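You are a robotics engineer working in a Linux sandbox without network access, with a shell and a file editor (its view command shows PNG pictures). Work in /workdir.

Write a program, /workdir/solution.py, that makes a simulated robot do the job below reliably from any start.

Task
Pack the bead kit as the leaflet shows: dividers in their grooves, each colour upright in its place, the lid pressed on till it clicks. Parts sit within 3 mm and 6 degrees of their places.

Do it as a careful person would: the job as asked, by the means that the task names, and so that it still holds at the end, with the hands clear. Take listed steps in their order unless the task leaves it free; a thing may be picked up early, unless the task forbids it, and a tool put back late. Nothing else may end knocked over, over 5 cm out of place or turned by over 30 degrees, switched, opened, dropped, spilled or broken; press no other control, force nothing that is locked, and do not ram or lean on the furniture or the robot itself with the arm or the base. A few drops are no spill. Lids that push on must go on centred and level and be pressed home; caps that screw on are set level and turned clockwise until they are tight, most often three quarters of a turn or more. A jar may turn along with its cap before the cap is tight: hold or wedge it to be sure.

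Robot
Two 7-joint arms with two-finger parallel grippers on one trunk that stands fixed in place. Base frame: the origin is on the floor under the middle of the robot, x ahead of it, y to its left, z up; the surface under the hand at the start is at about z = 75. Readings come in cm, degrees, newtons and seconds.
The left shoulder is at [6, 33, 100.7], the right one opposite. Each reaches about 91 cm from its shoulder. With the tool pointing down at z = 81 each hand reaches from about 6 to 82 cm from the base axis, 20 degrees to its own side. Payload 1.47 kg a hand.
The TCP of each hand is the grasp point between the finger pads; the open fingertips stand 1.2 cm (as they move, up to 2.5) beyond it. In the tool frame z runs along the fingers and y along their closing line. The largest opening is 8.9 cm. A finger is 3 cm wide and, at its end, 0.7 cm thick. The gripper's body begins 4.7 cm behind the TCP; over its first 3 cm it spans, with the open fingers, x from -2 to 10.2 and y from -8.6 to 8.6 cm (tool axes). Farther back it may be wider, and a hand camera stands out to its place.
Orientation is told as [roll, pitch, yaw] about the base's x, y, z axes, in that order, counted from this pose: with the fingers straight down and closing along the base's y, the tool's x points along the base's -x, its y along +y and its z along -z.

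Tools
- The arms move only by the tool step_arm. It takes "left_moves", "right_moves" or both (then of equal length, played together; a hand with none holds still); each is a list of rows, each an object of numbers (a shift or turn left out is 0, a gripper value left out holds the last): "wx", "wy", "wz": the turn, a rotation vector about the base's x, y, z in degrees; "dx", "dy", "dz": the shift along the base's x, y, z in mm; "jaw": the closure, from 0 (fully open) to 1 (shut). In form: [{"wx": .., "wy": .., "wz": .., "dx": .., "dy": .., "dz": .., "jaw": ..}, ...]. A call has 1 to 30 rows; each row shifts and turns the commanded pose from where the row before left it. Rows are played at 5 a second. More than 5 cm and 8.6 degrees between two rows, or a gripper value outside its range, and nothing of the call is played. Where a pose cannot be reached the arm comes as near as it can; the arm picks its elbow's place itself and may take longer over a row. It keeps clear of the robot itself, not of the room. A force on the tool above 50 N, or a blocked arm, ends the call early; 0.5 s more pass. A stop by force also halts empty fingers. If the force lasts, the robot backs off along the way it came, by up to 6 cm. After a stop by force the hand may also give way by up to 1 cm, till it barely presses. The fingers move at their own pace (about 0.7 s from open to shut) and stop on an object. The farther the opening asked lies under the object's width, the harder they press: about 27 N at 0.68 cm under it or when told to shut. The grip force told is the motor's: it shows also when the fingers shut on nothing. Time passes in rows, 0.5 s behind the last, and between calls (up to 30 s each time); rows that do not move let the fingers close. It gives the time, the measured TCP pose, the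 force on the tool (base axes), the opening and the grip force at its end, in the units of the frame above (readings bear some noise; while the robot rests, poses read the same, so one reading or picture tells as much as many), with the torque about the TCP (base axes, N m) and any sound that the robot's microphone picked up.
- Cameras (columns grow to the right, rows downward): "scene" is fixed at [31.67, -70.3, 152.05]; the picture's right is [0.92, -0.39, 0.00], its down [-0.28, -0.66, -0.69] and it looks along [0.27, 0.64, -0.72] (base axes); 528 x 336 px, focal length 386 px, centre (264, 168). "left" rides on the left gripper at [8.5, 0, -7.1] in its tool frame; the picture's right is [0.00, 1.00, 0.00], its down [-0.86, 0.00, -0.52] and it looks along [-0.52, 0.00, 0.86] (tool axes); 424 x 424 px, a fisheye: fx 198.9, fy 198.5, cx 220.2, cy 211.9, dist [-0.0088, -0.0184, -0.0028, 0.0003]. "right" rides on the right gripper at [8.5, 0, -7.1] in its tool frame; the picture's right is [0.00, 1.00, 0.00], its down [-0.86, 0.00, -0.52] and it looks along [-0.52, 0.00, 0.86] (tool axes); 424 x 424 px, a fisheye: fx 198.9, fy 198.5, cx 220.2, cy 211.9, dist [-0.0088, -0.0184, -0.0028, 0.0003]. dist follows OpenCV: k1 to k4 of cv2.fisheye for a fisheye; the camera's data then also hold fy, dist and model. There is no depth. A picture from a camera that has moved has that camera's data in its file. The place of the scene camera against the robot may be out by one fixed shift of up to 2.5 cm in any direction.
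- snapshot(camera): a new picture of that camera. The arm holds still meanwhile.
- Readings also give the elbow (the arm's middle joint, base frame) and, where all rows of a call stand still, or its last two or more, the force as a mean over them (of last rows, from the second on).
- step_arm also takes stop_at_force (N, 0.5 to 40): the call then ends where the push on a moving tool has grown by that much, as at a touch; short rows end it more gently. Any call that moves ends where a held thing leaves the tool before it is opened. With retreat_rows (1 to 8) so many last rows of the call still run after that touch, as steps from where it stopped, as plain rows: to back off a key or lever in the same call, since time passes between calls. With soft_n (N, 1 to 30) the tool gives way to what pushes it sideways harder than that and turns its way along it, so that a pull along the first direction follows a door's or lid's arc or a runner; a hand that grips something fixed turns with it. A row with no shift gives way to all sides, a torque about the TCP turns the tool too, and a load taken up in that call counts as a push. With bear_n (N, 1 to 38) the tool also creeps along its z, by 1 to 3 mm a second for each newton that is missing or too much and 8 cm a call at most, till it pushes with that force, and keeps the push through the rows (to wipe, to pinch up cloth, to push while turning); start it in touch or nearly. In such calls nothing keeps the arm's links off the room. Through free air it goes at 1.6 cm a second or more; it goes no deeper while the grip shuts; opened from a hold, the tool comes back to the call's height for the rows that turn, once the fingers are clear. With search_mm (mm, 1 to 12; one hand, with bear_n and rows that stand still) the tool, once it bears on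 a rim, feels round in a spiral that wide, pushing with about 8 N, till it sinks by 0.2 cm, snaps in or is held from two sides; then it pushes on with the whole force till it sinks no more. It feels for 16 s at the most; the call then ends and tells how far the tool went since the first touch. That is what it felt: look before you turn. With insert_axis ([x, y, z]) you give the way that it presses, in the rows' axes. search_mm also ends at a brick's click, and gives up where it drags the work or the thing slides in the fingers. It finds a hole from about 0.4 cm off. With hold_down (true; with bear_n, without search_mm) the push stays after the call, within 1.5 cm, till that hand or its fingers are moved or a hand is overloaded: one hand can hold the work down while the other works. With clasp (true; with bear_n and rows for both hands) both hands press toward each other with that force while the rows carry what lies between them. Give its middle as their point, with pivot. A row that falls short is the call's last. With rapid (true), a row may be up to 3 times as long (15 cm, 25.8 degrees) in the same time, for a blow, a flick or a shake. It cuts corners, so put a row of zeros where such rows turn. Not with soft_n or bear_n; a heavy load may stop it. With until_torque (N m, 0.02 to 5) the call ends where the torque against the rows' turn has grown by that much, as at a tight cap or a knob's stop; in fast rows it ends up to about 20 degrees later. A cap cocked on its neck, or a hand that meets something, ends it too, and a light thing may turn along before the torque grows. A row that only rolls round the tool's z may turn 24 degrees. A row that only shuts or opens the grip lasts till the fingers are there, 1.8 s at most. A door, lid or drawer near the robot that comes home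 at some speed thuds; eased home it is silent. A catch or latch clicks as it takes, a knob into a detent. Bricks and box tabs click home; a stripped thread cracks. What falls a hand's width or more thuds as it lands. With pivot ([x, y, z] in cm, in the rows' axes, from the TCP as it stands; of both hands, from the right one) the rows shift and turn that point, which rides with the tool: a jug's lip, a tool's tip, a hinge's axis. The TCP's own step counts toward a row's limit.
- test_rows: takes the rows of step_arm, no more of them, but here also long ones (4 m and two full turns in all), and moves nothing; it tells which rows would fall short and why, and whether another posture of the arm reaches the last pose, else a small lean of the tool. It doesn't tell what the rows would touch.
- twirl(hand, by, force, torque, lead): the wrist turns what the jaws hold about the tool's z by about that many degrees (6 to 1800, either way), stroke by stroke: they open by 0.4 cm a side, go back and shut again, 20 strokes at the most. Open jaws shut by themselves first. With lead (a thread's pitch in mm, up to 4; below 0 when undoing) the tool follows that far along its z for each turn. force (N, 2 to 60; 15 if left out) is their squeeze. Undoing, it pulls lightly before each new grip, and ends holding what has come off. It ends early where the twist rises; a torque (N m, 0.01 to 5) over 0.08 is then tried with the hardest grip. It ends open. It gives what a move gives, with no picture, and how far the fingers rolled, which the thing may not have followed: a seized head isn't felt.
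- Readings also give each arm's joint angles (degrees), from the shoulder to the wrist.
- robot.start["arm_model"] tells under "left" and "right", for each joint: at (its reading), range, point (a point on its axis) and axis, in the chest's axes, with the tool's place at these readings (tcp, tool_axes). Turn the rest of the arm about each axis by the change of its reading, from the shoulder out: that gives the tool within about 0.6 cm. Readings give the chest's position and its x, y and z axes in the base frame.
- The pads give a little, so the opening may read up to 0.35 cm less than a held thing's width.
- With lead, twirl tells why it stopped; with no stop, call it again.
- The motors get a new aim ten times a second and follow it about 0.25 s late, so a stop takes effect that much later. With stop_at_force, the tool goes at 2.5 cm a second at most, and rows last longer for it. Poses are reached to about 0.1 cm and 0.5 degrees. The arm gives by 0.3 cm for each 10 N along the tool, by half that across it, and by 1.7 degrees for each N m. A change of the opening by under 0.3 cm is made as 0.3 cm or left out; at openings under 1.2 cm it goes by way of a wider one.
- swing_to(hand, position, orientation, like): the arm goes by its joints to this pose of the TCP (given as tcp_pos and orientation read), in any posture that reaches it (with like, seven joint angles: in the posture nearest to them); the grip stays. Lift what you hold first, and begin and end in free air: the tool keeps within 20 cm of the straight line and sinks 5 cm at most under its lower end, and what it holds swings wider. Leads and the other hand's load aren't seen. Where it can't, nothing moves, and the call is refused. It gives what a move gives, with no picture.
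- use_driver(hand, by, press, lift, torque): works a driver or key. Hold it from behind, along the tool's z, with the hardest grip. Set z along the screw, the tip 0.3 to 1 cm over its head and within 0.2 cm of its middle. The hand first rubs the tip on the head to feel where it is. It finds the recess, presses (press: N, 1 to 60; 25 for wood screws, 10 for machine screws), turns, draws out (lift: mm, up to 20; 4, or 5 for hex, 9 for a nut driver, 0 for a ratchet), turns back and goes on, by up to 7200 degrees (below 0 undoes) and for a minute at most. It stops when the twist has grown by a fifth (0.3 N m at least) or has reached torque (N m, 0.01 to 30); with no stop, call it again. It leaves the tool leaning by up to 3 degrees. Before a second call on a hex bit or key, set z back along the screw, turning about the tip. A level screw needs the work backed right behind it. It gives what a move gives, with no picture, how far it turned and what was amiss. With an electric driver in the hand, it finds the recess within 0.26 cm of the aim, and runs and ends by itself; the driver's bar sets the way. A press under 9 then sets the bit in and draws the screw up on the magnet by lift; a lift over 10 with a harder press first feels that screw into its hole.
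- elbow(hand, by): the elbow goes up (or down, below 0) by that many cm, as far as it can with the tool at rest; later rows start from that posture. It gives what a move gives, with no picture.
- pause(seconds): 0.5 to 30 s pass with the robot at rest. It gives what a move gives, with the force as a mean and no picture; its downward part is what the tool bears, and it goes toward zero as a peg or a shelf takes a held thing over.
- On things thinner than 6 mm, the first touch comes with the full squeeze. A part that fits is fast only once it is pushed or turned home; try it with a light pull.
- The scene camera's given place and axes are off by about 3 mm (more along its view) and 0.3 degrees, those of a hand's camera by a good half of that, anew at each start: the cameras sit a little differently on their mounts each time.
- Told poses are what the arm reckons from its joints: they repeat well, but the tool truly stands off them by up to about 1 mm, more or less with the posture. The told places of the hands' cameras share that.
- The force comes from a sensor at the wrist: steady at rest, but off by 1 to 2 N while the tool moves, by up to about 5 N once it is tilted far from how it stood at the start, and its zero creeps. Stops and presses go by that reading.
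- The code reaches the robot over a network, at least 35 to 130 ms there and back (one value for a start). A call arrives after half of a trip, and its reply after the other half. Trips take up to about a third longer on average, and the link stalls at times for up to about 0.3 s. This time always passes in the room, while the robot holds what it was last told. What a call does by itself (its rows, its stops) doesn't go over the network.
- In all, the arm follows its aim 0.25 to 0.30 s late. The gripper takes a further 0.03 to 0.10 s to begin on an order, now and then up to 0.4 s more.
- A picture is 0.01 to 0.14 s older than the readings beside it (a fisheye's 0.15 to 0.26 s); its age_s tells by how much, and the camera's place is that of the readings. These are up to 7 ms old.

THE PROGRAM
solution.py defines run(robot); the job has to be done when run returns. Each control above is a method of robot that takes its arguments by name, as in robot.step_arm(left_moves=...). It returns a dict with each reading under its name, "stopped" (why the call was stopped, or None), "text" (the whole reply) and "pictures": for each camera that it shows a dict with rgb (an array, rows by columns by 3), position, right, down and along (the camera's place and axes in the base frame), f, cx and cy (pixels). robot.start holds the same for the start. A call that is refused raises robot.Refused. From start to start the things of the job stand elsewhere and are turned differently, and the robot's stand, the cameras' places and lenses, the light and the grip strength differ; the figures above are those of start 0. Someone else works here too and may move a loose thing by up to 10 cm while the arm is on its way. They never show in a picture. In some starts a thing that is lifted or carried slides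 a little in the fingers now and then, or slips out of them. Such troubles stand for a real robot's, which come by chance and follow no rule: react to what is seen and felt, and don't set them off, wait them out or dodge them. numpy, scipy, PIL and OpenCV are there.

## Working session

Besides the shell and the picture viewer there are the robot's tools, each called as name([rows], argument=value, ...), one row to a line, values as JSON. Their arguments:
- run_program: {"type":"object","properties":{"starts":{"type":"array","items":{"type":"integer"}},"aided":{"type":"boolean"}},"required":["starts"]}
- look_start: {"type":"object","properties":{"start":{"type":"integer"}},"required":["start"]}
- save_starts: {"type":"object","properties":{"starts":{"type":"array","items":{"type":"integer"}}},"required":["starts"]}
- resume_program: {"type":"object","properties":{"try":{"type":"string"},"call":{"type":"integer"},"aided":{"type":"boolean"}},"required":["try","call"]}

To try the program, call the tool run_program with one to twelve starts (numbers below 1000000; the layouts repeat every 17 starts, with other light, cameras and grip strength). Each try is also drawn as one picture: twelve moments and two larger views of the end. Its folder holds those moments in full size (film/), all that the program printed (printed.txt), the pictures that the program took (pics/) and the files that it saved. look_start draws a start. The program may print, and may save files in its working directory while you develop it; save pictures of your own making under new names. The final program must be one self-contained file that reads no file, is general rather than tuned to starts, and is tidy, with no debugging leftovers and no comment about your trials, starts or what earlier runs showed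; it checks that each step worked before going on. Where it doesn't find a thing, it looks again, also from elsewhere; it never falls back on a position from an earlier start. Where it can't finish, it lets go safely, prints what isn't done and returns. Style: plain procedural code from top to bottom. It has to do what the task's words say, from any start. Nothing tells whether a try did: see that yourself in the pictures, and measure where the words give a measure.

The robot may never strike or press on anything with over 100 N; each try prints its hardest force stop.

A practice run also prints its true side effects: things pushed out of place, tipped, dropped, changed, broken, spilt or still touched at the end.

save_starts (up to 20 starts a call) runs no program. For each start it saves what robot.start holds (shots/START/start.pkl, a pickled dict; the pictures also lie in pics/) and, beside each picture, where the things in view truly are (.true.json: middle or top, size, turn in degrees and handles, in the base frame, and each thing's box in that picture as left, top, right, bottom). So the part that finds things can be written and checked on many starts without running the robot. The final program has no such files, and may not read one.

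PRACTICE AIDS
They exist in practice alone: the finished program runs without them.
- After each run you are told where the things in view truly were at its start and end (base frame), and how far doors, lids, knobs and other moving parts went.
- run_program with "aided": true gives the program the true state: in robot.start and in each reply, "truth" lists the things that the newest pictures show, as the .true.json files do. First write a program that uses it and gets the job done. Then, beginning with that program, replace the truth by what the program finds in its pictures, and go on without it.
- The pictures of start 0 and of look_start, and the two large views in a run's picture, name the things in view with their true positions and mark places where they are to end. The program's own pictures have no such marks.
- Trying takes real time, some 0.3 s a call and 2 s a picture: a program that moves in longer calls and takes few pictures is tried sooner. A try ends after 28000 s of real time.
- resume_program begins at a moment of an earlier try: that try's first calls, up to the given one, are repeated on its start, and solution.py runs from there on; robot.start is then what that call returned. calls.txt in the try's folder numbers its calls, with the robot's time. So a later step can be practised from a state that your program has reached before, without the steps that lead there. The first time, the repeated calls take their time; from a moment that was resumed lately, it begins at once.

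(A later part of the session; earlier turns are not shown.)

```bash
cd /workdir && ls && wc -l src/*.py
```

```text
__pycache__
aided.py
pics
runs
shots
solution.py
src
start0
tmp
   47 src/1_head.py
  363 src/2_vision.py
  180 src/3_motion.py
  451 src/4_job.py
   66 src/devtail.py
 1107 total
```

```bash
cd /workdir && cat src/1_head.py src/2_vision.py
```

```text
"""Packs the bead kit: dividers, then packs and reels in the leaflet's order, then the lid.

Lengths are in cm and angles in degrees. A flat pose is [x, y, z, yaw]. The kit frame has its
origin in the middle of the box, its x across the box, away from the robot, and its y along it.
"""
import cv2
import numpy as np
from scipy.ndimage import gaussian_filter1d
from scipy.optimize import minimize
from scipy.spatial.transform import Rotation

# The leaflet: back row, then front row, each from left to right.
LEAFLET = ['red', 'orange', 'yellow', 'green', 'reel', 'reel', 'pink', 'purple', 'blue', 'teal']
# For each colour: the hue, its tolerance, and the saturation of the ground and of the cap.
COLOURS = {'red': (-1, 11, 0.15, 0.72), 'orange': (25, 9, 0.15, 0.77),
           'yellow': (48, 11, 0.15, 0.76), 'green': (131, 22, 0.1, 0.58),
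           'teal': (173, 18, 0.1, 0.68), 'blue': (222, 18, 0.1, 0.68),
           'purple': (271, 22, 0.1, 0.54), 'pink': (-19, 11, 0.22, 0.47)}

# The kit and its work mat.
TABLE, MAT, FLOOR, RIM = 75.0, 76.2, 76.6, 79.8
MAT_MIDDLE, MAT_HALF = -4.0, (16.0, 36.0)
BOX_HALF = (5.205, 12.555)
LID_HALF, LID_PLATE, LID_HANDLE = (5.55, 12.9), 1.42, 3.6
LONG, SHORT, DIVIDER_HEIGHT = 24.4, 9.7, 2.0
CELL = 4.9
RADIUS, HEIGHT = 1.6, 3.0
# How a pack may rest: its tilt, the step of the search round it, and how far it is trusted.
TILTS = [(0, 360, 1.0), (28, 45, 0.97), (58, 45, 0.9), (90, 30, 1.0), (180, 360, 0.95)]

# The robot.
SHOULDER = {'left': np.array([6.0, 33.0]), 'right': np.array([6.0, -33.0])}
SIDE = {'left': 1, 'right': -1}
FULL_OPENING = 8.88
TIP = 2.46
WRIST, REACH = 27.0, 68.5
TRAVEL = 86.0
# Shifts along and across a held part, to be tried in turn where it is held up.
SEARCH = [(0, 0), (0.13, 0), (-0.13, 0), (0, 0.15), (0, -0.15), (0.26, 0), (-0.26, 0),
          (0.15, 0.2), (-0.15, -0.2), (0.15, -0.2), (-0.15, 0.2)]
UP = np.array([0.0, 0.0, 1.0])

state = {}


class Setback(Exception):
    """A step didn't work out; the hand lets go, looks again and has another try."""


# ---------------------------------------------------------------- geometry

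def heading(yaw):
    return np.array([np.cos(np.radians(yaw)), np.sin(np.radians(yaw)), 0.0])


def bearing(vector):
    return np.degrees(np.arctan2(vector[1], vector[0]))


def wrap(angle, period=360):
    return (angle + period / 2) % period - period / 2


def turned(vectors, yaw):
    return np.asarray(vectors, float) @ np.array([heading(yaw), heading(yaw + 90), UP])


def tool_axes(angles):
    """The tool's x, y and z in the base frame, as rows."""
    return Rotation.from_euler('xyz', angles, degrees=True).as_matrix().T * [[-1], [1], [-1]]


def grid(xs, ys, z):
    return np.stack(np.broadcast_arrays(xs[:, None], ys[None, :], z), -1)


def from_kit(points):
    return turned(points, state['box'][3]) + [*state['box'][:2], 0]


def to_kit(points):
    return turned(np.subtract(points, [*state['box'][:2], 0]), -state['box'][3])


def in_box(place, margin=0):
    return (abs(to_kit(place)[:2]) < np.add(BOX_HALF, margin)).all()


def kit_area(margin, step, z):
    """An even grid of places over the mat and a margin round it."""
    xs, ys = [np.arange(-half - margin, half + margin, step) for half in MAT_HALF]
    return from_kit(grid(xs + MAT_MIDDLE, ys, z))


# ---------------------------------------------------------------- pictures

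def project(pic, points):
    """The pixels of base-frame points in a hand camera's picture."""
    x, y, z = np.moveaxis((points - pic['position']) @ pic['axes'].T, -1, 0)
    radius = np.hypot(x, y) + 1e-9
    angle = np.minimum(np.arctan2(radius, z), 1.3)
    scale = angle * np.polyval([*pic['dist'][::-1], 1], angle ** 2) / radius
    return np.stack([pic['cx'] + pic['f'] * scale * x, pic['cy'] + pic['fy'] * scale * y], -1)


def sample(pic, image, points):
    """The image's values at a two-dimensional array of points; NaN where they aren't seen."""
    pixels = project(pic, points).astype(np.float32)
    return cv2.remap(image, pixels, None, cv2.INTER_LINEAR, borderValue=(np.nan,) * 4)


def gripper_mask(pic, tcp, angles, opening):
    """True where the picture shows the gripper or lies outside the lens's circle."""
    rows, columns = np.indices(pic['rgb'].shape[:2])
    mask = np.hypot(columns - pic['cx'], rows - pic['cy']) > 205
    mask = (mask | (rows > pic['cy'] + 96)).astype(np.uint8)
    tip = TIP - 1.26 * (opening / FULL_OPENING) ** 3.2
    finger = [(-0.1, 0.25), (0.9, 0.25), (1.5, -1.3), (-0.1, -4.2), (2.0, -4.2)]
    for side in (1, -1):
        corners = [(x, side * (opening / 2 + y), tip + z) for x in (-1.7, 1.7) for y, z in finger]
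        pixels = project(pic, tcp + np.array(corners) @ tool_axes(angles))
        cv2.fillConvexPoly(mask, cv2.convexHull(np.int32(np.round(pixels))), 1)
    return mask > 0


def prepare(raw, tcp, angles, opening, offset):
    """Adds a picture's hue, saturation and brightness, all relative to the mat's dark grey."""
    pic = dict(raw, axes=np.array([raw['right'], raw['down'], raw['along']]))
    pic['position'] = np.array(raw['position']) + offset @ pic['axes']
    rgb = raw['rgb'].astype(np.float32)
    hidden = gripper_mask(pic, tcp, angles, opening)
    shown = np.where(hidden[..., None], np.float32(np.nan), rgb)
    greys = shown.reshape(-1, 3)
    if 'box' in state:
        spots = kit_area(0, 0.5, MAT)
        on_mat = sample(pic, shown, spots).reshape(-1, 3)
        greys = on_mat if np.isfinite(on_mat[:, 0]).sum() > 200 else greys
    level = greys.sum(1)
    low, high = np.nanpercentile(level, [12, 42])
    rgb = rgb / (greys[(level >= low) & (level <= high)].mean(0) + 1)
    hsv = cv2.cvtColor(rgb, cv2.COLOR_RGB2HSV)
    pic['unmasked'] = (rgb[..., 0] + rgb[..., 2]) / 2
    hsv[hidden] = np.nan
    pic['hue'], pic['saturation'], pic['value'] = cv2.split(hsv)
    pic['light'] = np.where(hidden, np.float32(np.nan), pic['unmasked'])
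    pic['white'] = pic['value'] * (1 - pic['saturation'])
    return pic


def ramp(values, low, high):
    return np.clip((values - low) / (high - low), 0, 1)


def box_pink(pic):
    return (ramp(abs(wrap(pic['hue'] + 15)), 50, 35) * ramp(pic['saturation'], 0.08, 0.14)
            * ramp(pic['value'], 1.2, 1.6))


# ---------------------------------------------------------------- box, lid and dividers

def find_rectangles(pics, maps, area, half, margin, yaws, count=1):
    """Where rectangles stand out most in maps of the pictures: a list of (contrast, flat pose).

    The area is an even grid of places; each place takes the mean of the maps that show it.
    """
    views = np.array([sample(pic, image, area) for pic, image in zip(pics, maps)])
    mean = np.float32(np.nansum(views, 0) / np.maximum(np.isfinite(views).sum(0), 1))
    step = area[1, 0] - area[0, 0]
    size = int((max(half) + margin) / np.linalg.norm(step)) + 1
    offsets = grid(*[np.arange(-size, size + 1) * np.linalg.norm(step)] * 2, 0)
    scores = []
    for yaw in yaws:
        outside = (abs(turned(offsets, bearing(step) - yaw)[..., :2]) - half).max(-1)
        inner, ring = outside <= 0, (outside > margin / 3) & (outside <= margin)
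        kernel = np.float32(inner / inner.sum() - ring / ring.sum())
        scores.append(cv2.filter2D(mean, -1, kernel, borderType=cv2.BORDER_CONSTANT))
    score, choice = np.max(scores, 0), np.argmax(scores, 0)
    found = []
    for _ in range(count):
        peak = np.unravel_index(score.argmax(), score.shape)
        yaw = yaws[choice[peak]]
        found.append((float(score[peak]), np.array([*area[peak], yaw])))
        outside = (abs(turned(area - area[peak], -yaw)[..., :2]) - half).max(-1)
        score[outside < margin] = -1
    return found


def rectangle(half, spacing=0.4):
    """Points on a rectangle's outline and their outward normals."""
    points, normals = [], []
    for axis in (0, 1):
        span = max(half[1 - axis] - 0.6, 0.03)
        for along in np.linspace(-span, span, max(int(2 * span / spacing), 6)):
            for sign in (1, -1):
                normals.append(sign * np.eye(3)[axis])
                points.append(half[axis] * normals[-1] + along * np.eye(3)[1 - axis])
    return np.array(points), np.array(normals)


def fit_outline(pic, outline, pose, reach, image=None, free=(0, 1, 3), overhang=0.3):
    """Refines a flat pose from the edges of a bright thing on a darker ground.

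    Edges are sought within reach pixels; sides that face the camera by more than the overhang
    aren't used. Returns the pose and the share of the seen edge points that agree with it, for
    the worse of the two directions.
    """
    image = pic['light'] if image is None else image
    pose, free = np.array(pose, float), list(free)
    for width in (reach, reach, 4, 3):
        arms, normals = turned(outline[0], pose[3]), turned(outline[1], pose[3])
        points = pose[:3] + arms
        view = points - pic['position']
        pixels = project(pic, points + 0.1 * normals) - project(pic, points)
        density = np.maximum(10 * np.linalg.norm(pixels, axis=1), 1)
        steps = np.arange(-width - 2, width + 2.1, 0.125)
        across = steps[:, None] * (normals / density[:, None])[:, None]
        profile = sample(pic, image, points[:, None] + across)
        seen = np.isfinite(profile).all(1) & ((view * normals).sum(1) > -overhang)
        fall = -gaussian_filter1d(np.nan_to_num(profile), 6, order=1)[:, 16:-16]
        found = seen & (fall.max(1) > 0.01)
        shift = steps[16:-16][fall.argmax(1)]
        rise = -(view * normals).sum(1) / view[:, 2]
        swing = np.radians((np.cross(UP, arms) * normals).sum(1))
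        effect = np.c_[normals[:, :2], rise, swing][:, free] * density[:, None]
        weight = found * 1.0
        for scale in (6, 4, 2, 1, 0.7, 0.7, 0.7):
            matrix = (effect.T * weight) @ effect + 0.01 * np.eye(len(free))
            change = np.linalg.solve(matrix, (effect.T * weight) @ shift)
            miss = shift - effect @ change
            weight = found / (1 + (miss / scale) ** 2)
        pose[free] += change
    agree = found & (abs(miss) < 1.5)
    sides = [side for side in abs(outline[1][:, :2].T) > 0.5 if side.any()]
    return pose, min((agree & side).sum() / max((seen & side).sum(), 5) for side in sides)


def camera_offset(pic, tcp, angles, opening):
    """How far the camera truly is from its told place, along its own axes, or None.

    The picture shows the shut fingers over the box: the box's apparent size gives the height,
    and the fingertips give the rest.
    """
    box, quality = fit_outline(pic, rectangle(BOX_HALF), state['box'], 14, free=(0, 1, 2, 3))
    pic = dict(pic, position=pic['position'] + (RIM - box[2]) * UP)
    points, normals = [], []
    for side in (1, -1):
        for t in np.linspace(0, 1, 6):
            points += [(-1.37, side * (opening / 2 + 0.25 + 0.3 * t), 0),
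                       (-1.5, side * (opening / 2 + 0.7), 0.15 + 0.6 * t)]
            normals += [(-1, 0, 0), (0, side, 0)]
    told = np.array([*(tcp + TIP * tool_axes(angles)[2]), angles[2]])
    tips, match = fit_outline(pic, (np.array(points), np.array(normals)), told, 7,
                              -pic['unmasked'], (0, 1), 99)
    offset = told[:3] - tips[:3] + (RIM - box[2]) * UP
    good = min(quality, match) > 0.6 and np.linalg.norm(offset) < 0.8
    return pic['axes'] @ offset if good else None


def thin_lines(pic):
    """Thin bright colourless lines, such as a divider's top edge."""
    white = np.nan_to_num(pic['white'])
    thin = white - cv2.morphologyEx(white, cv2.MORPH_OPEN, np.ones((6, 6), np.uint8))
    return ramp(thin, 0.1, 1.0) * ramp(pic['saturation'], 0.2, 0.12)


def find_dividers(pics, length):
    """The dividers of this length that stand outside the box, the nearest to the box first."""
    yaws = state['box'][3] + (0 if length == LONG else 90) + np.arange(-4, 5, 2)
    found = find_rectangles(pics, [thin_lines(pic) for pic in pics],
                            kit_area(4, 0.15, MAT + DIVIDER_HEIGHT), (0.16, length / 2), 0.8, yaws, 8)
    state['contrasts'] = found
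    poses = [pose for contrast, pose in found if contrast > 0.25 and not in_box(pose[:3], 1.5)]
    return sorted(poses, key=lambda pose: np.linalg.norm(to_kit(pose[:3])[:2]))


def find_lid(pics):
    """The lid's pose, found by its pink handle, or None."""
    found = find_rectangles(pics, [box_pink(pic) for pic in pics], kit_area(9, 0.25, MAT + LID_HANDLE),
                            (0.6, 3.3), 1.6, np.arange(-90, 90, 5), 6)
    state['contrasts'] = found
    for contrast, pose in found:
        if contrast > 0.35 and not in_box(pose[:3], 2):
            return pose + [0, 0, LID_PLATE - LID_HANDLE, 0]
    return None


# ---------------------------------------------------------------- packs and reels

def round_model(kind, spacing, grow=0.0):
    """Surface points of a pack or reel about its middle: places, normals times area, levels."""
    radius, top = RADIUS + grow, HEIGHT / 2 + grow
    taper = 0.0 if kind == 'reel' or grow else 0.14
    rings = []
    rows = round(2 * top / spacing)
    for z in (np.arange(rows) + 0.5) * 2 * top / rows - top:
        level = float(abs(z) < 1.25) if kind == 'reel' else 1.0 if z > 0.8 else 0.5
        slope = taper if z < 0.8 else 0.0
        rings.append((radius + slope * (z - 0.8), z, 1, -slope, 2 * top / rows, level))
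    for end, size in ((1, radius), (-1, radius - 2.3 * taper)):
        rows = round(size / spacing)
        for r in (np.arange(rows) + 0.5) * size / rows:
            level = float(r < 0.4) if kind == 'reel' else 1.0 if end > 0 else 0.5
            rings.append((r, end * top, 0, end, size / rows, level))
    points, patches, levels = [], [], []
    for r, z, outward, upward, width, level in rings:
        count = max(round(2 * np.pi * r / spacing / 1.5), 6)
        for angle in (np.arange(count) + len(points) * 0.618) * 360 / count:
            points.append(r * heading(angle) + z * UP)
            patches.append((outward * heading(angle) + upward * UP) * width * 2 * np.pi * r / count)
            levels.append(level)
    return np.array(points), np.array(patches), np.array(levels)


def round_evidence(pic, kind, place):
    """Three maps: the level that the model predicts, its background, and foreign colour."""
    if kind == 'reel':
        level = ramp(pic['value'], 1.0, 1.5)
        ground = np.ones_like(level)
        for middle, half, z, shade in ((MAT_MIDDLE, MAT_HALF, MAT, 0), (0, BOX_HALF, RIM, 1)):
            corners = np.array([(1, 1), (1, -1), (-1, -1), (-1, 1)]) * half + [middle, 0]
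            border = np.linspace(corners, np.roll(corners, -1, 0), 40, axis=1).reshape(-1, 2)
            pixels = project(pic, from_kit(np.c_[border, np.full(len(border), z)]))
            cv2.fillPoly(ground, [np.int32(np.round(pixels))], shade)
        window = int(4.2 * pic['f'] / np.linalg.norm(place - pic['position']))
        wide = cv2.morphologyEx(np.nan_to_num(abs(level - ground), nan=1), cv2.MORPH_OPEN,
                                np.ones((window, window), np.uint8))
        ground += wide * (1 - 2 * ground)
        foreign = ramp(pic['saturation'] * pic['value'], 0.3, 0.5)
    else:
        hue, tolerance, low, high = COLOURS[kind]
        level = (ramp(pic['saturation'], low, low + 0.12)
                 + ramp(pic['saturation'], 0.68 * high, 0.9 * high)) / 2
        level *= ramp(abs(wrap(pic['hue'] - hue)), tolerance + 3, tolerance - 3)
        level *= ramp(pic['value'], 0.3, 0.5)
        ground = foreign = np.zeros_like(level)
    return cv2.GaussianBlur(np.float32(np.dstack([level, ground, foreign])), (3, 3), 0.7)


def round_scores(pics, maps, model, centres, axes):
    """For each pose: the evidence that the model explains, and all evidence within its outline."""
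    first = np.cross(axes, [0.31, 0.17, 0.93])
    first /= np.linalg.norm(first, axis=1, keepdims=True)
    frames = np.stack([first, np.cross(axes, first), axes], 1)
    points, patches = centres[:, None] + model[0] @ frames, model[1] @ frames
    explained = present = 0
    for pic, image in zip(pics, maps):
        view = pic['position'] - points
        weight = 400 * np.maximum((patches * view).sum(-1), 0) / (view ** 2).sum(-1) ** 1.5
        level, ground, foreign = np.moveaxis(sample(pic, image, points), -1, 0)
        signal = (level - ground) ** 2
        explained += np.nansum(weight * (signal - (level - model[2]) ** 2 - foreign), 1)
        present += np.nansum(weight * signal, 1)
    return explained, present


def axis_of(tilt, yaw):
    return np.sin(np.radians(tilt)) * heading(yaw) + np.cos(np.radians(tilt)) * UP


def descend(misfit, start, steps, limit):
    simplex = np.vstack([start, start + np.diag(steps)])
    options = {'initial_simplex': simplex, 'xatol': 0.01, 'fatol': 1e-3, 'maxfev': limit}
    return minimize(misfit, start, method='Nelder-Mead', options=options)


def fit_round(pics, kind, place, spacing=0.2):
    """The pose of the pack or reel near a place, with its quality: the share that it explains."""
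    maps = [round_evidence(pic, kind, place) for pic in pics]
    coarse, model = round_model(kind, 0.4), round_model(kind, spacing)
    shifts = np.arange(-1.2, 1.3, 0.6)
    centres = place + np.concatenate([grid(shifts, shifts, z) for z in (-0.7, 0.5)]).reshape(-1, 3)

    def gain(centre, tilt, yaw):
        astray = max(np.linalg.norm(centre - place) - 3, 0)
        explained = round_scores(pics, maps, model, centre[None], axis_of(tilt, yaw)[None])[0][0]
        return explained - 10 * astray

    fits = []
    for tilt, step, trust in TILTS:
        yaws = np.arange(0, 360, step)
        table = np.array([round_scores(pics, maps, coarse, centres,
                                       np.tile(axis_of(tilt, yaw), (len(centres), 1)))[0]
                          for yaw in yaws])
        turn, shift = np.unravel_index(table.argmax(), table.shape)
        fit = descend(lambda x: -gain(x[:3], tilt, 30 * x[3]), [*centres[shift], yaws[turn] / 30],
                      [0.4, 0.4, 0.6, 0.5], 30 / spacing)
        fits.append((-fit.fun * trust, tilt, fit.x[:3], 30 * fit.x[3]))
    state['fits'] = fits
    _, tilt, centre, yaw = max(fits, key=lambda fit: fit[0])
    levels = np.array([FLOOR] if in_box(centre) else [TABLE, MAT, MAT + LID_PLATE])
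    levels += RADIUS if tilt == 90 else HEIGHT / 2
    z = levels[abs(levels - centre[2]).argmin()]
    if tilt % 90 == 0 and abs(z - centre[2]) < 0.7:
        fit = descend(lambda x: -gain(np.r_[x, z], tilt, yaw), centre[:2], [0.2, 0.2], 60)
        centre = np.r_[fit.x, z]
    halo = round_model(kind, 0.4, 1.0)
    around = round_scores(pics, maps, halo, centre[None], axis_of(tilt, yaw)[None])[1][0]
    explained = gain(centre, tilt, yaw)
    return {'kind': kind, 'centre': centre, 'tilt': tilt, 'yaw': yaw, 'gain': explained,
            'quality': explained / (around + 0.3)}


def find_rounds(pics, kind):
    """The likely packs or reels of a kind in the pictures, the best first."""
    maps = [round_evidence(pic, kind, pic['position'] - 25 * UP) for pic in pics]
    blobs = [abs(image[..., 0] - image[..., 1]) - image[..., 2] for image in maps]
    peaks = find_rectangles(pics, blobs, kit_area(13, 0.4, MAT + 1.5), (1.5, 1.5), 2.0,
                            [state['box'][3]], 14 if kind == 'reel' else 4)
    found = [fit_round(pics, kind, pose[:3], 0.4) for contrast, pose in peaks if contrast > 0.06]
    return sorted(found, key=lambda thing: -thing['quality'])
```

```bash
cd /workdir && cat src/3_motion.py src/devtail.py tmp/build.sh tmp/lib.py
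```

```text
# ---------------------------------------------------------------- moving and looking

def call(control, **arguments):
    state['reading'] = getattr(state['robot'], control)(**arguments)
    return state['reading']['stopped']


def opening_of(hand):
    return state['reading'][hand + '_opening']


def pose_of(hand):
    """The measured [x, y, z, roll, pitch, yaw], with the yaw counted as the wrist is wound."""
    reading = state['reading']
    pose = np.r_[reading[hand + '_tcp_pos'], reading[hand + '_orientation']]
    wound = azimuth(hand, pose) + SIDE[hand] * (180 + reading[hand + '_joint angles'][6])
    near = state['aim'][hand][5] if hand in state['aim'] else wound
    pose[5] = near + wrap(pose[5] - near)
    return pose


def azimuth(hand, place):
    return bearing(place[:2] - SHOULDER[hand])


def wrist_yaw(hand, place, yaw, period=360):
    """The same yaw, give or take whole periods, within the wrist's range at this place."""
    beyond = (SIDE[hand] * (yaw - azimuth(hand, place)) + 20) % period - 20
    return azimuth(hand, place) + SIDE[hand] * beyond


def stretch(hand, place, yaw=0, pitch=0):
    """The level distance from the shoulder to the wrist."""
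    wrist = place[:2] + WRIST * np.sin(np.radians(pitch)) * heading(yaw)[:2]
    return np.linalg.norm(wrist - SHOULDER[hand])


def nearer_hand(place):
    return min(SIDE, key=lambda hand: stretch(hand, place))


def tool_pose(tips, yaw, pitch=0):
    """The pose that puts the middle of the fingertips at a place."""
    return np.r_[tips - TIP * tool_axes([0, pitch, yaw])[2], 0, pitch, yaw]


def play(hand, goal, step, opening=None, rest=1, **options):
    """Sends the rows from the hand's aim to the goal. Returns why the call stopped, or None."""
    start = state['aim'][hand]
    way = goal - start
    count = int(np.ceil(max(np.linalg.norm(way[:3]) / step, np.linalg.norm(way[3:]) / 8, 1)))
    if count + rest > 30:
        return (play(hand, start + way / 2, step, opening, 0, **options)
                or play(hand, goal, step, None, rest, **options))
    turns = Rotation.from_euler('xyz', np.linspace(start, goal, count + 1)[:, 3:], degrees=True)
    rows = [dict(zip(('dx', 'dy', 'dz', 'wx', 'wy', 'wz'), map(float, (*way[:3] * 10 / count, *turn))))
            for turn in (turns[1:] * turns[:-1].inv()).as_rotvec(degrees=True)]
    if opening is not None:
        rows[0]['jaw'] = float(np.clip(1 - opening / FULL_OPENING, 0, 1))
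    stopped = call('step_arm', **{hand + '_moves': rows + [{'dx': 0}] * rest}, **options)
    state['aim'][hand] = pose_of(hand) if stopped else np.array(goal)
    if stopped and 'left the tool' in stopped:
        raise Setback('it slipped out of the fingers')
    return stopped


def move(hand, goal, step=3.0, opening=None, rest=1):
    """Goes to a pose through free air and checks that the hand got there."""
    for _ in range(3):
        if play(hand, goal, step, opening, rest):
            raise Setback('the arm met something')
        state['aim'][hand] = goal = np.array(goal)
        miss = pose_of(hand) - goal
        if np.linalg.norm(miss[:3]) < 0.35 and np.linalg.norm(miss[3:]) < 1.2:
            return
        state['aim'][hand] = goal + miss
    raise Setback('the pose is out of reach')


def raised(pose, by):
    return pose + [0, 0, by, 0, 0, 0]


def rise(hand, z, step=1.5):
    aim = state['aim'][hand]
    if aim[2] < z - 0.05:
        move(hand, raised(aim, z - aim[2]), step, rest=0)


def travel(hand, goal, opening=None, step=3.0):
    """Goes up, across and down to a pose, once the other hand is out of the way."""
    if state['busy'] not in (None, hand):
        park(state['busy'])
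    state['busy'] = hand
    rise(hand, TRAVEL - 1)
    above = raised(goal, max(TRAVEL - 1 - goal[2], 0))
    move(hand, above, step, opening, 1 if above[2] > goal[2] else 2)
    if above[2] > goal[2]:
        move(hand, goal, 1.5, rest=2)


def park(hand):
    rise(hand, TRAVEL + 2)
    place = np.array([47, from_kit([0, SIDE[hand] * 36, 0])[1], 97])
    if state['aim'][hand][2] > place[2] + 1:
        move(hand, np.r_[place, state['aim'][hand][3:]], rest=0)
    move(hand, np.r_[place, 0, 0, SIDE[hand] * 60], rest=0)
    state['busy'] = None


def line_up(hand, goal):
    """Comes down to a pose in short stages that take out what the arm is off sideways."""
    for height in (0.8, 0.4, 0.0):
        error = pose_of(hand) - state['aim'][hand]
        state['aim'][hand] += error * [1, 1, 0, 1, 1, 1]
        if play(hand, raised(goal, height), 1.0, stop_at_force=4):
            return


def lower(hand, z, force=3, step=0.3):
    """Goes straight down to a height, or to a touch. Tells whether it touched."""
    aim = state['aim'][hand]
    return play(hand, raised(aim, z - aim[2]), step, stop_at_force=force) is not None


def set_opening(hand, opening):
    jaw = float(np.clip(1 - opening / FULL_OPENING, 0, 1))
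    call('step_arm', **{hand + '_moves': [{'jaw': jaw}, {'dx': 0}]})
    return opening_of(hand)


def grip(hand, centre, least, most):
    """Shuts the fingers on a thing and notes where its centre is in the tool's frame."""
    if not least < set_opening(hand, 0) < most:
        raise Setback('the fingers missed it')
    pose = pose_of(hand)
    state['held'] = tool_axes(pose[3:]) @ (centre - pose[:3]) * [1, 0, 1]
    state['width'] = opening_of(hand)


def carrying_pose(hand, centre, yaw, pitch):
    """The pose that brings the held thing's centre to a place."""
    if opening_of(hand) < state['width'] / 2:
        raise Setback('it is no longer in the fingers')
    return np.r_[centre - state['held'] @ tool_axes([0, pitch, yaw]), 0, pitch, yaw]


def release(hand, opening):
    state['held'] = None
    set_opening(hand, opening)


def let_go(hand):
    """After a setback: sets down whatever the hand still holds, and lifts the hand clear."""
    try:
        if state['held'] is not None and opening_of(hand) > state['width'] / 2:
            lower(hand, TABLE + TIP)
    except Setback:
        pass
    state['held'] = None
    if state['reading'][hand + '_grip_force'] > 5:
        set_opening(hand, opening_of(hand) + 0.8)
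    aim = state['aim'][hand]
    play(hand, raised(aim, max(TRAVEL - aim[2], 0)), 1.5)


def look(hand):
    raw = state['robot'].snapshot(camera=hand)['pictures'][hand]
    pose = pose_of(hand)
    return prepare(raw, pose[:3], pose[3:], opening_of(hand), state['offset'][hand])


def view_pose(hand, x, y, z, turn=35):
    """A pose for looking down from a place of the kit frame, drawn into the arm's easy reach."""
    place = from_kit([x, y, z])
    way = azimuth(hand, place)
    place[:2] = SHOULDER[hand] + np.clip(stretch(hand, place), 38, 63) * heading(way)[:2]
    return np.r_[place, 0, 0, way + SIDE[hand] * turn]


# ================================================================ development only
import pickle, traceback, warnings, time
np.set_printoptions(suppress=True, linewidth=220, precision=2)
_SN = []; _LOG = open('log.txt', 'w'); _T = {'truth': [], 'known': [], 'elbow': -99, 'tag': ''}
def _log(*a): print(*a, file=_LOG, flush=True)
def _fmt(v):
        return '{%s}' % ' '.join('%s=%s' % (k, _fmt(x)) for k, x in v.items()) if 'rgb' not in v else 'pic%s' % v.get('n', '')
    if isinstance(v, np.ndarray): return str(np.round(v, 2)) if v.size < 8 else 'arr'
    if isinstance(v, (list, tuple)): return '(%s)' % ', '.join(_fmt(x) for x in v)
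    if isinstance(v, float): return '%.2f' % v
    return getattr(v, '__name__', str(v))
class _Proxy:
    def __init__(self, robot): self.r = robot; self.start = robot.start; self.Refused = robot.Refused
    def snapshot(self, camera):
        r = self.r.snapshot(camera=camera); rd = state['reading']
        r['pictures'][camera]['n'] = len(_SN)
        _SN.append(dict(pic=r['pictures'][camera], cam=camera, tag=_T['tag'], truth=r.get('truth', []), pos=rd.get(camera + '_tcp_pos'), ori=rd.get(camera + '_orientation'),
                        op=rd.get(camera + '_opening'), off=state['offset'].get(camera), box=np.array(state.get('box', [0] * 4)), lid=state.get('lid')))
        _log('  snap', len(_SN) - 1, camera)
        for t in r.get('truth', []):
            if 'centre' not in t or not any(k in t['name'] for k in ('pack', 'reel', 'divider', 'lid')): continue
            if all(k['name'] != t['name'] or np.linalg.norm(np.subtract(k['centre'], t['centre'])) > 0.15 or abs(k['tilt'] - t['tilt']) > 2 for k in _T['known']):
                _T['known'].append(t); _log('     TRUTH', t['name'], t['centre'], t['yaw'], t['tilt'])
        return r
    def __getattr__(self, name):
        def f(**kw):
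            r = getattr(self.r, name)(**kw)
            h = 'left' if 'left_moves' in kw else 'right' if 'right_moves' in kw else state['busy'] or 'left'
            if 'left_elbow' in r: _T['elbow'] = max(_T['elbow'], r['left_elbow'][1] - state.get('box', [0, 0])[1])
            extra = [l for l in r['text'].split('\n') if not l.startswith(('left', 'right', 'chest', 'time', 'stopped', 'stops so'))]
            st = r['stopped'] or ''
            _log('   %.0f' % r['time_s'], h[0], r[h + '_tcp_pos'], r[h + '_orientation'], 'F', r[h + '_wrist_force'], 'op', r[h + '_opening'], 'ey', r[h + '_elbow'][1], 'j7', r[h + '_joint angles'][6],
                 'TOUCH' if 'as much as was asked' in st else st[:120], extra or '')
            return r
        return f
def _wrap(name, tag=False, extra=None):
    g = globals()[name]
    def f(*a, **k):
        if tag: _T['tag'] = name; _log('>>', name, _fmt(a))
        try: r = g(*a, **k)
        except Setback as e: _log('!! SETBACK in', name, e); raise
        if not tag: _log('  =', name, _fmt(a[:3]) if extra != 'noargs' else '', '->', _fmt(r), extra() if callable(extra) else '')
        return r
    f.__name__ = name; globals()[name] = f
for _n in _TAGS if '_TAGS' in globals() else ('calibrate', 'survey', 'put_divider', 'divider_is_home', 'put_round', 'pick_round', 'set_aside', 'put_in_cell', 'put_lid', 'press_lid', 'let_go', 'feel_in'): _wrap(_n, True)
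for _n in ('camera_offset', 'misplacement', 'plan_divider', 'free_spot'): _wrap(_n)
_wrap('fit_outline', extra='noargs')
for _n in ('find_dividers', 'find_lid'): _wrap(_n, extra=lambda: _fmt([c for c, p in state['contrasts']]))
_fr = fit_round
def fit_round(pics, kind, place, spacing=0.2):
    r = _fr(pics, kind, place, spacing)
    if len(pics) < 3: _log('  = fit_round', len(pics), _fmt(r), _fmt(np.array([f[0] for f in state['fits']])))
    return r
_wrap('note_rounds', extra=lambda: '\n      ' + '\n      '.join(_fmt(t) for t in state['loose']))
_run = run
def run(robot):
    _T['known'] += [t for t in robot.start.get('truth', []) if 'centre' in t and 'tilt' in t]
    for t in _T['known']: _log('     TRUTH', t['name'], t['centre'], t['yaw'], t['tilt'])
    try: _run(_Proxy(robot))
    except BaseException: _log(traceback.format_exc()); raise
    finally:
        print('elbow %.1f time %.0f pics %d' % (_T['elbow'], state['reading']['time_s'], len(_SN)))
        pickle.dump(_SN, open('snaps.pkl', 'wb'))
#!/bin/bash
cd /workdir
cat src/[1-9]_*.py > solution.py
[ "$1" = final ] || cat src/devtail.py >> solution.py
python -m py_compile solution.py && wc -l solution.py
import sys; sys.path.insert(0,'/workdir/tmp')
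import warnings; warnings.filterwarnings('ignore')
exec(open('/workdir/src/1_head.py').read()+open('/workdir/src/2_vision.py').read())
from ds import load_run, RUNS
from cam import save
import pickle
def P(s,offset=np.zeros(3)): return prepare(s['pic'],np.array(s['pos']),s['ori'],s['op'],offset)
def setbox(sn):
    X,Y,_=[t for t in sn[0]['truth'] if 'long' in t['name']][0]['centre']; state['box']=np.array([X-9.5,Y,RIM,0]); return X,Y
def sheet(ims,cols,f='/workdir/tmp/a.png'):
    ims=[np.dstack([i]*3) if i.ndim==2 else i for i in ims]
    H=max(i.shape[0] for i in ims);W=max(i.shape[1] for i in ims)
    ims=[cv2.copyMakeBorder(np.uint8(i),0,H-i.shape[0],0,W-i.shape[1],0) for i in ims]
    while len(ims)%cols: ims.append(np.zeros_like(ims[0]))
    save(f,np.vstack([np.hstack(ims[i:i+cols]) for i in range(0,len(ims),cols)]))
def label(im,t):
    im=np.ascontiguousarray(im); cv2.putText(im,t,(2,12),0,0.42,(255,255,0),1); return im
def load2(d):
    """dataset with the TCP taken from the camera's place, and per-hand offsets"""
    sn=load_run(d); setbox(sn); mount={}
    for s in sn[:3]:
        if s['cam']!='scene': mount[s['cam']]=tool_axes(s['ori'])@(np.array(s['pic']['position'])-s['pos'])
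    for s in sn:
        if s['cam']!='scene': s['pos']=np.array(s['pic']['position'])-mount[s['cam']]@tool_axes(s['ori'])
    off={}
    for h in SIDE:
        o=[camera_offset(P(s),s['pos'],s['ori'],s['op']) for s in sn if s['cam']==h and s['tag'] in('long over','short over') and s['op']>.1 and abs(s['ori'][1])<3]
        o=[v for v in o if v is not None]
        off[h]=np.median(o,0) if o else None; off[h+'all']=o
    return sn,off
```

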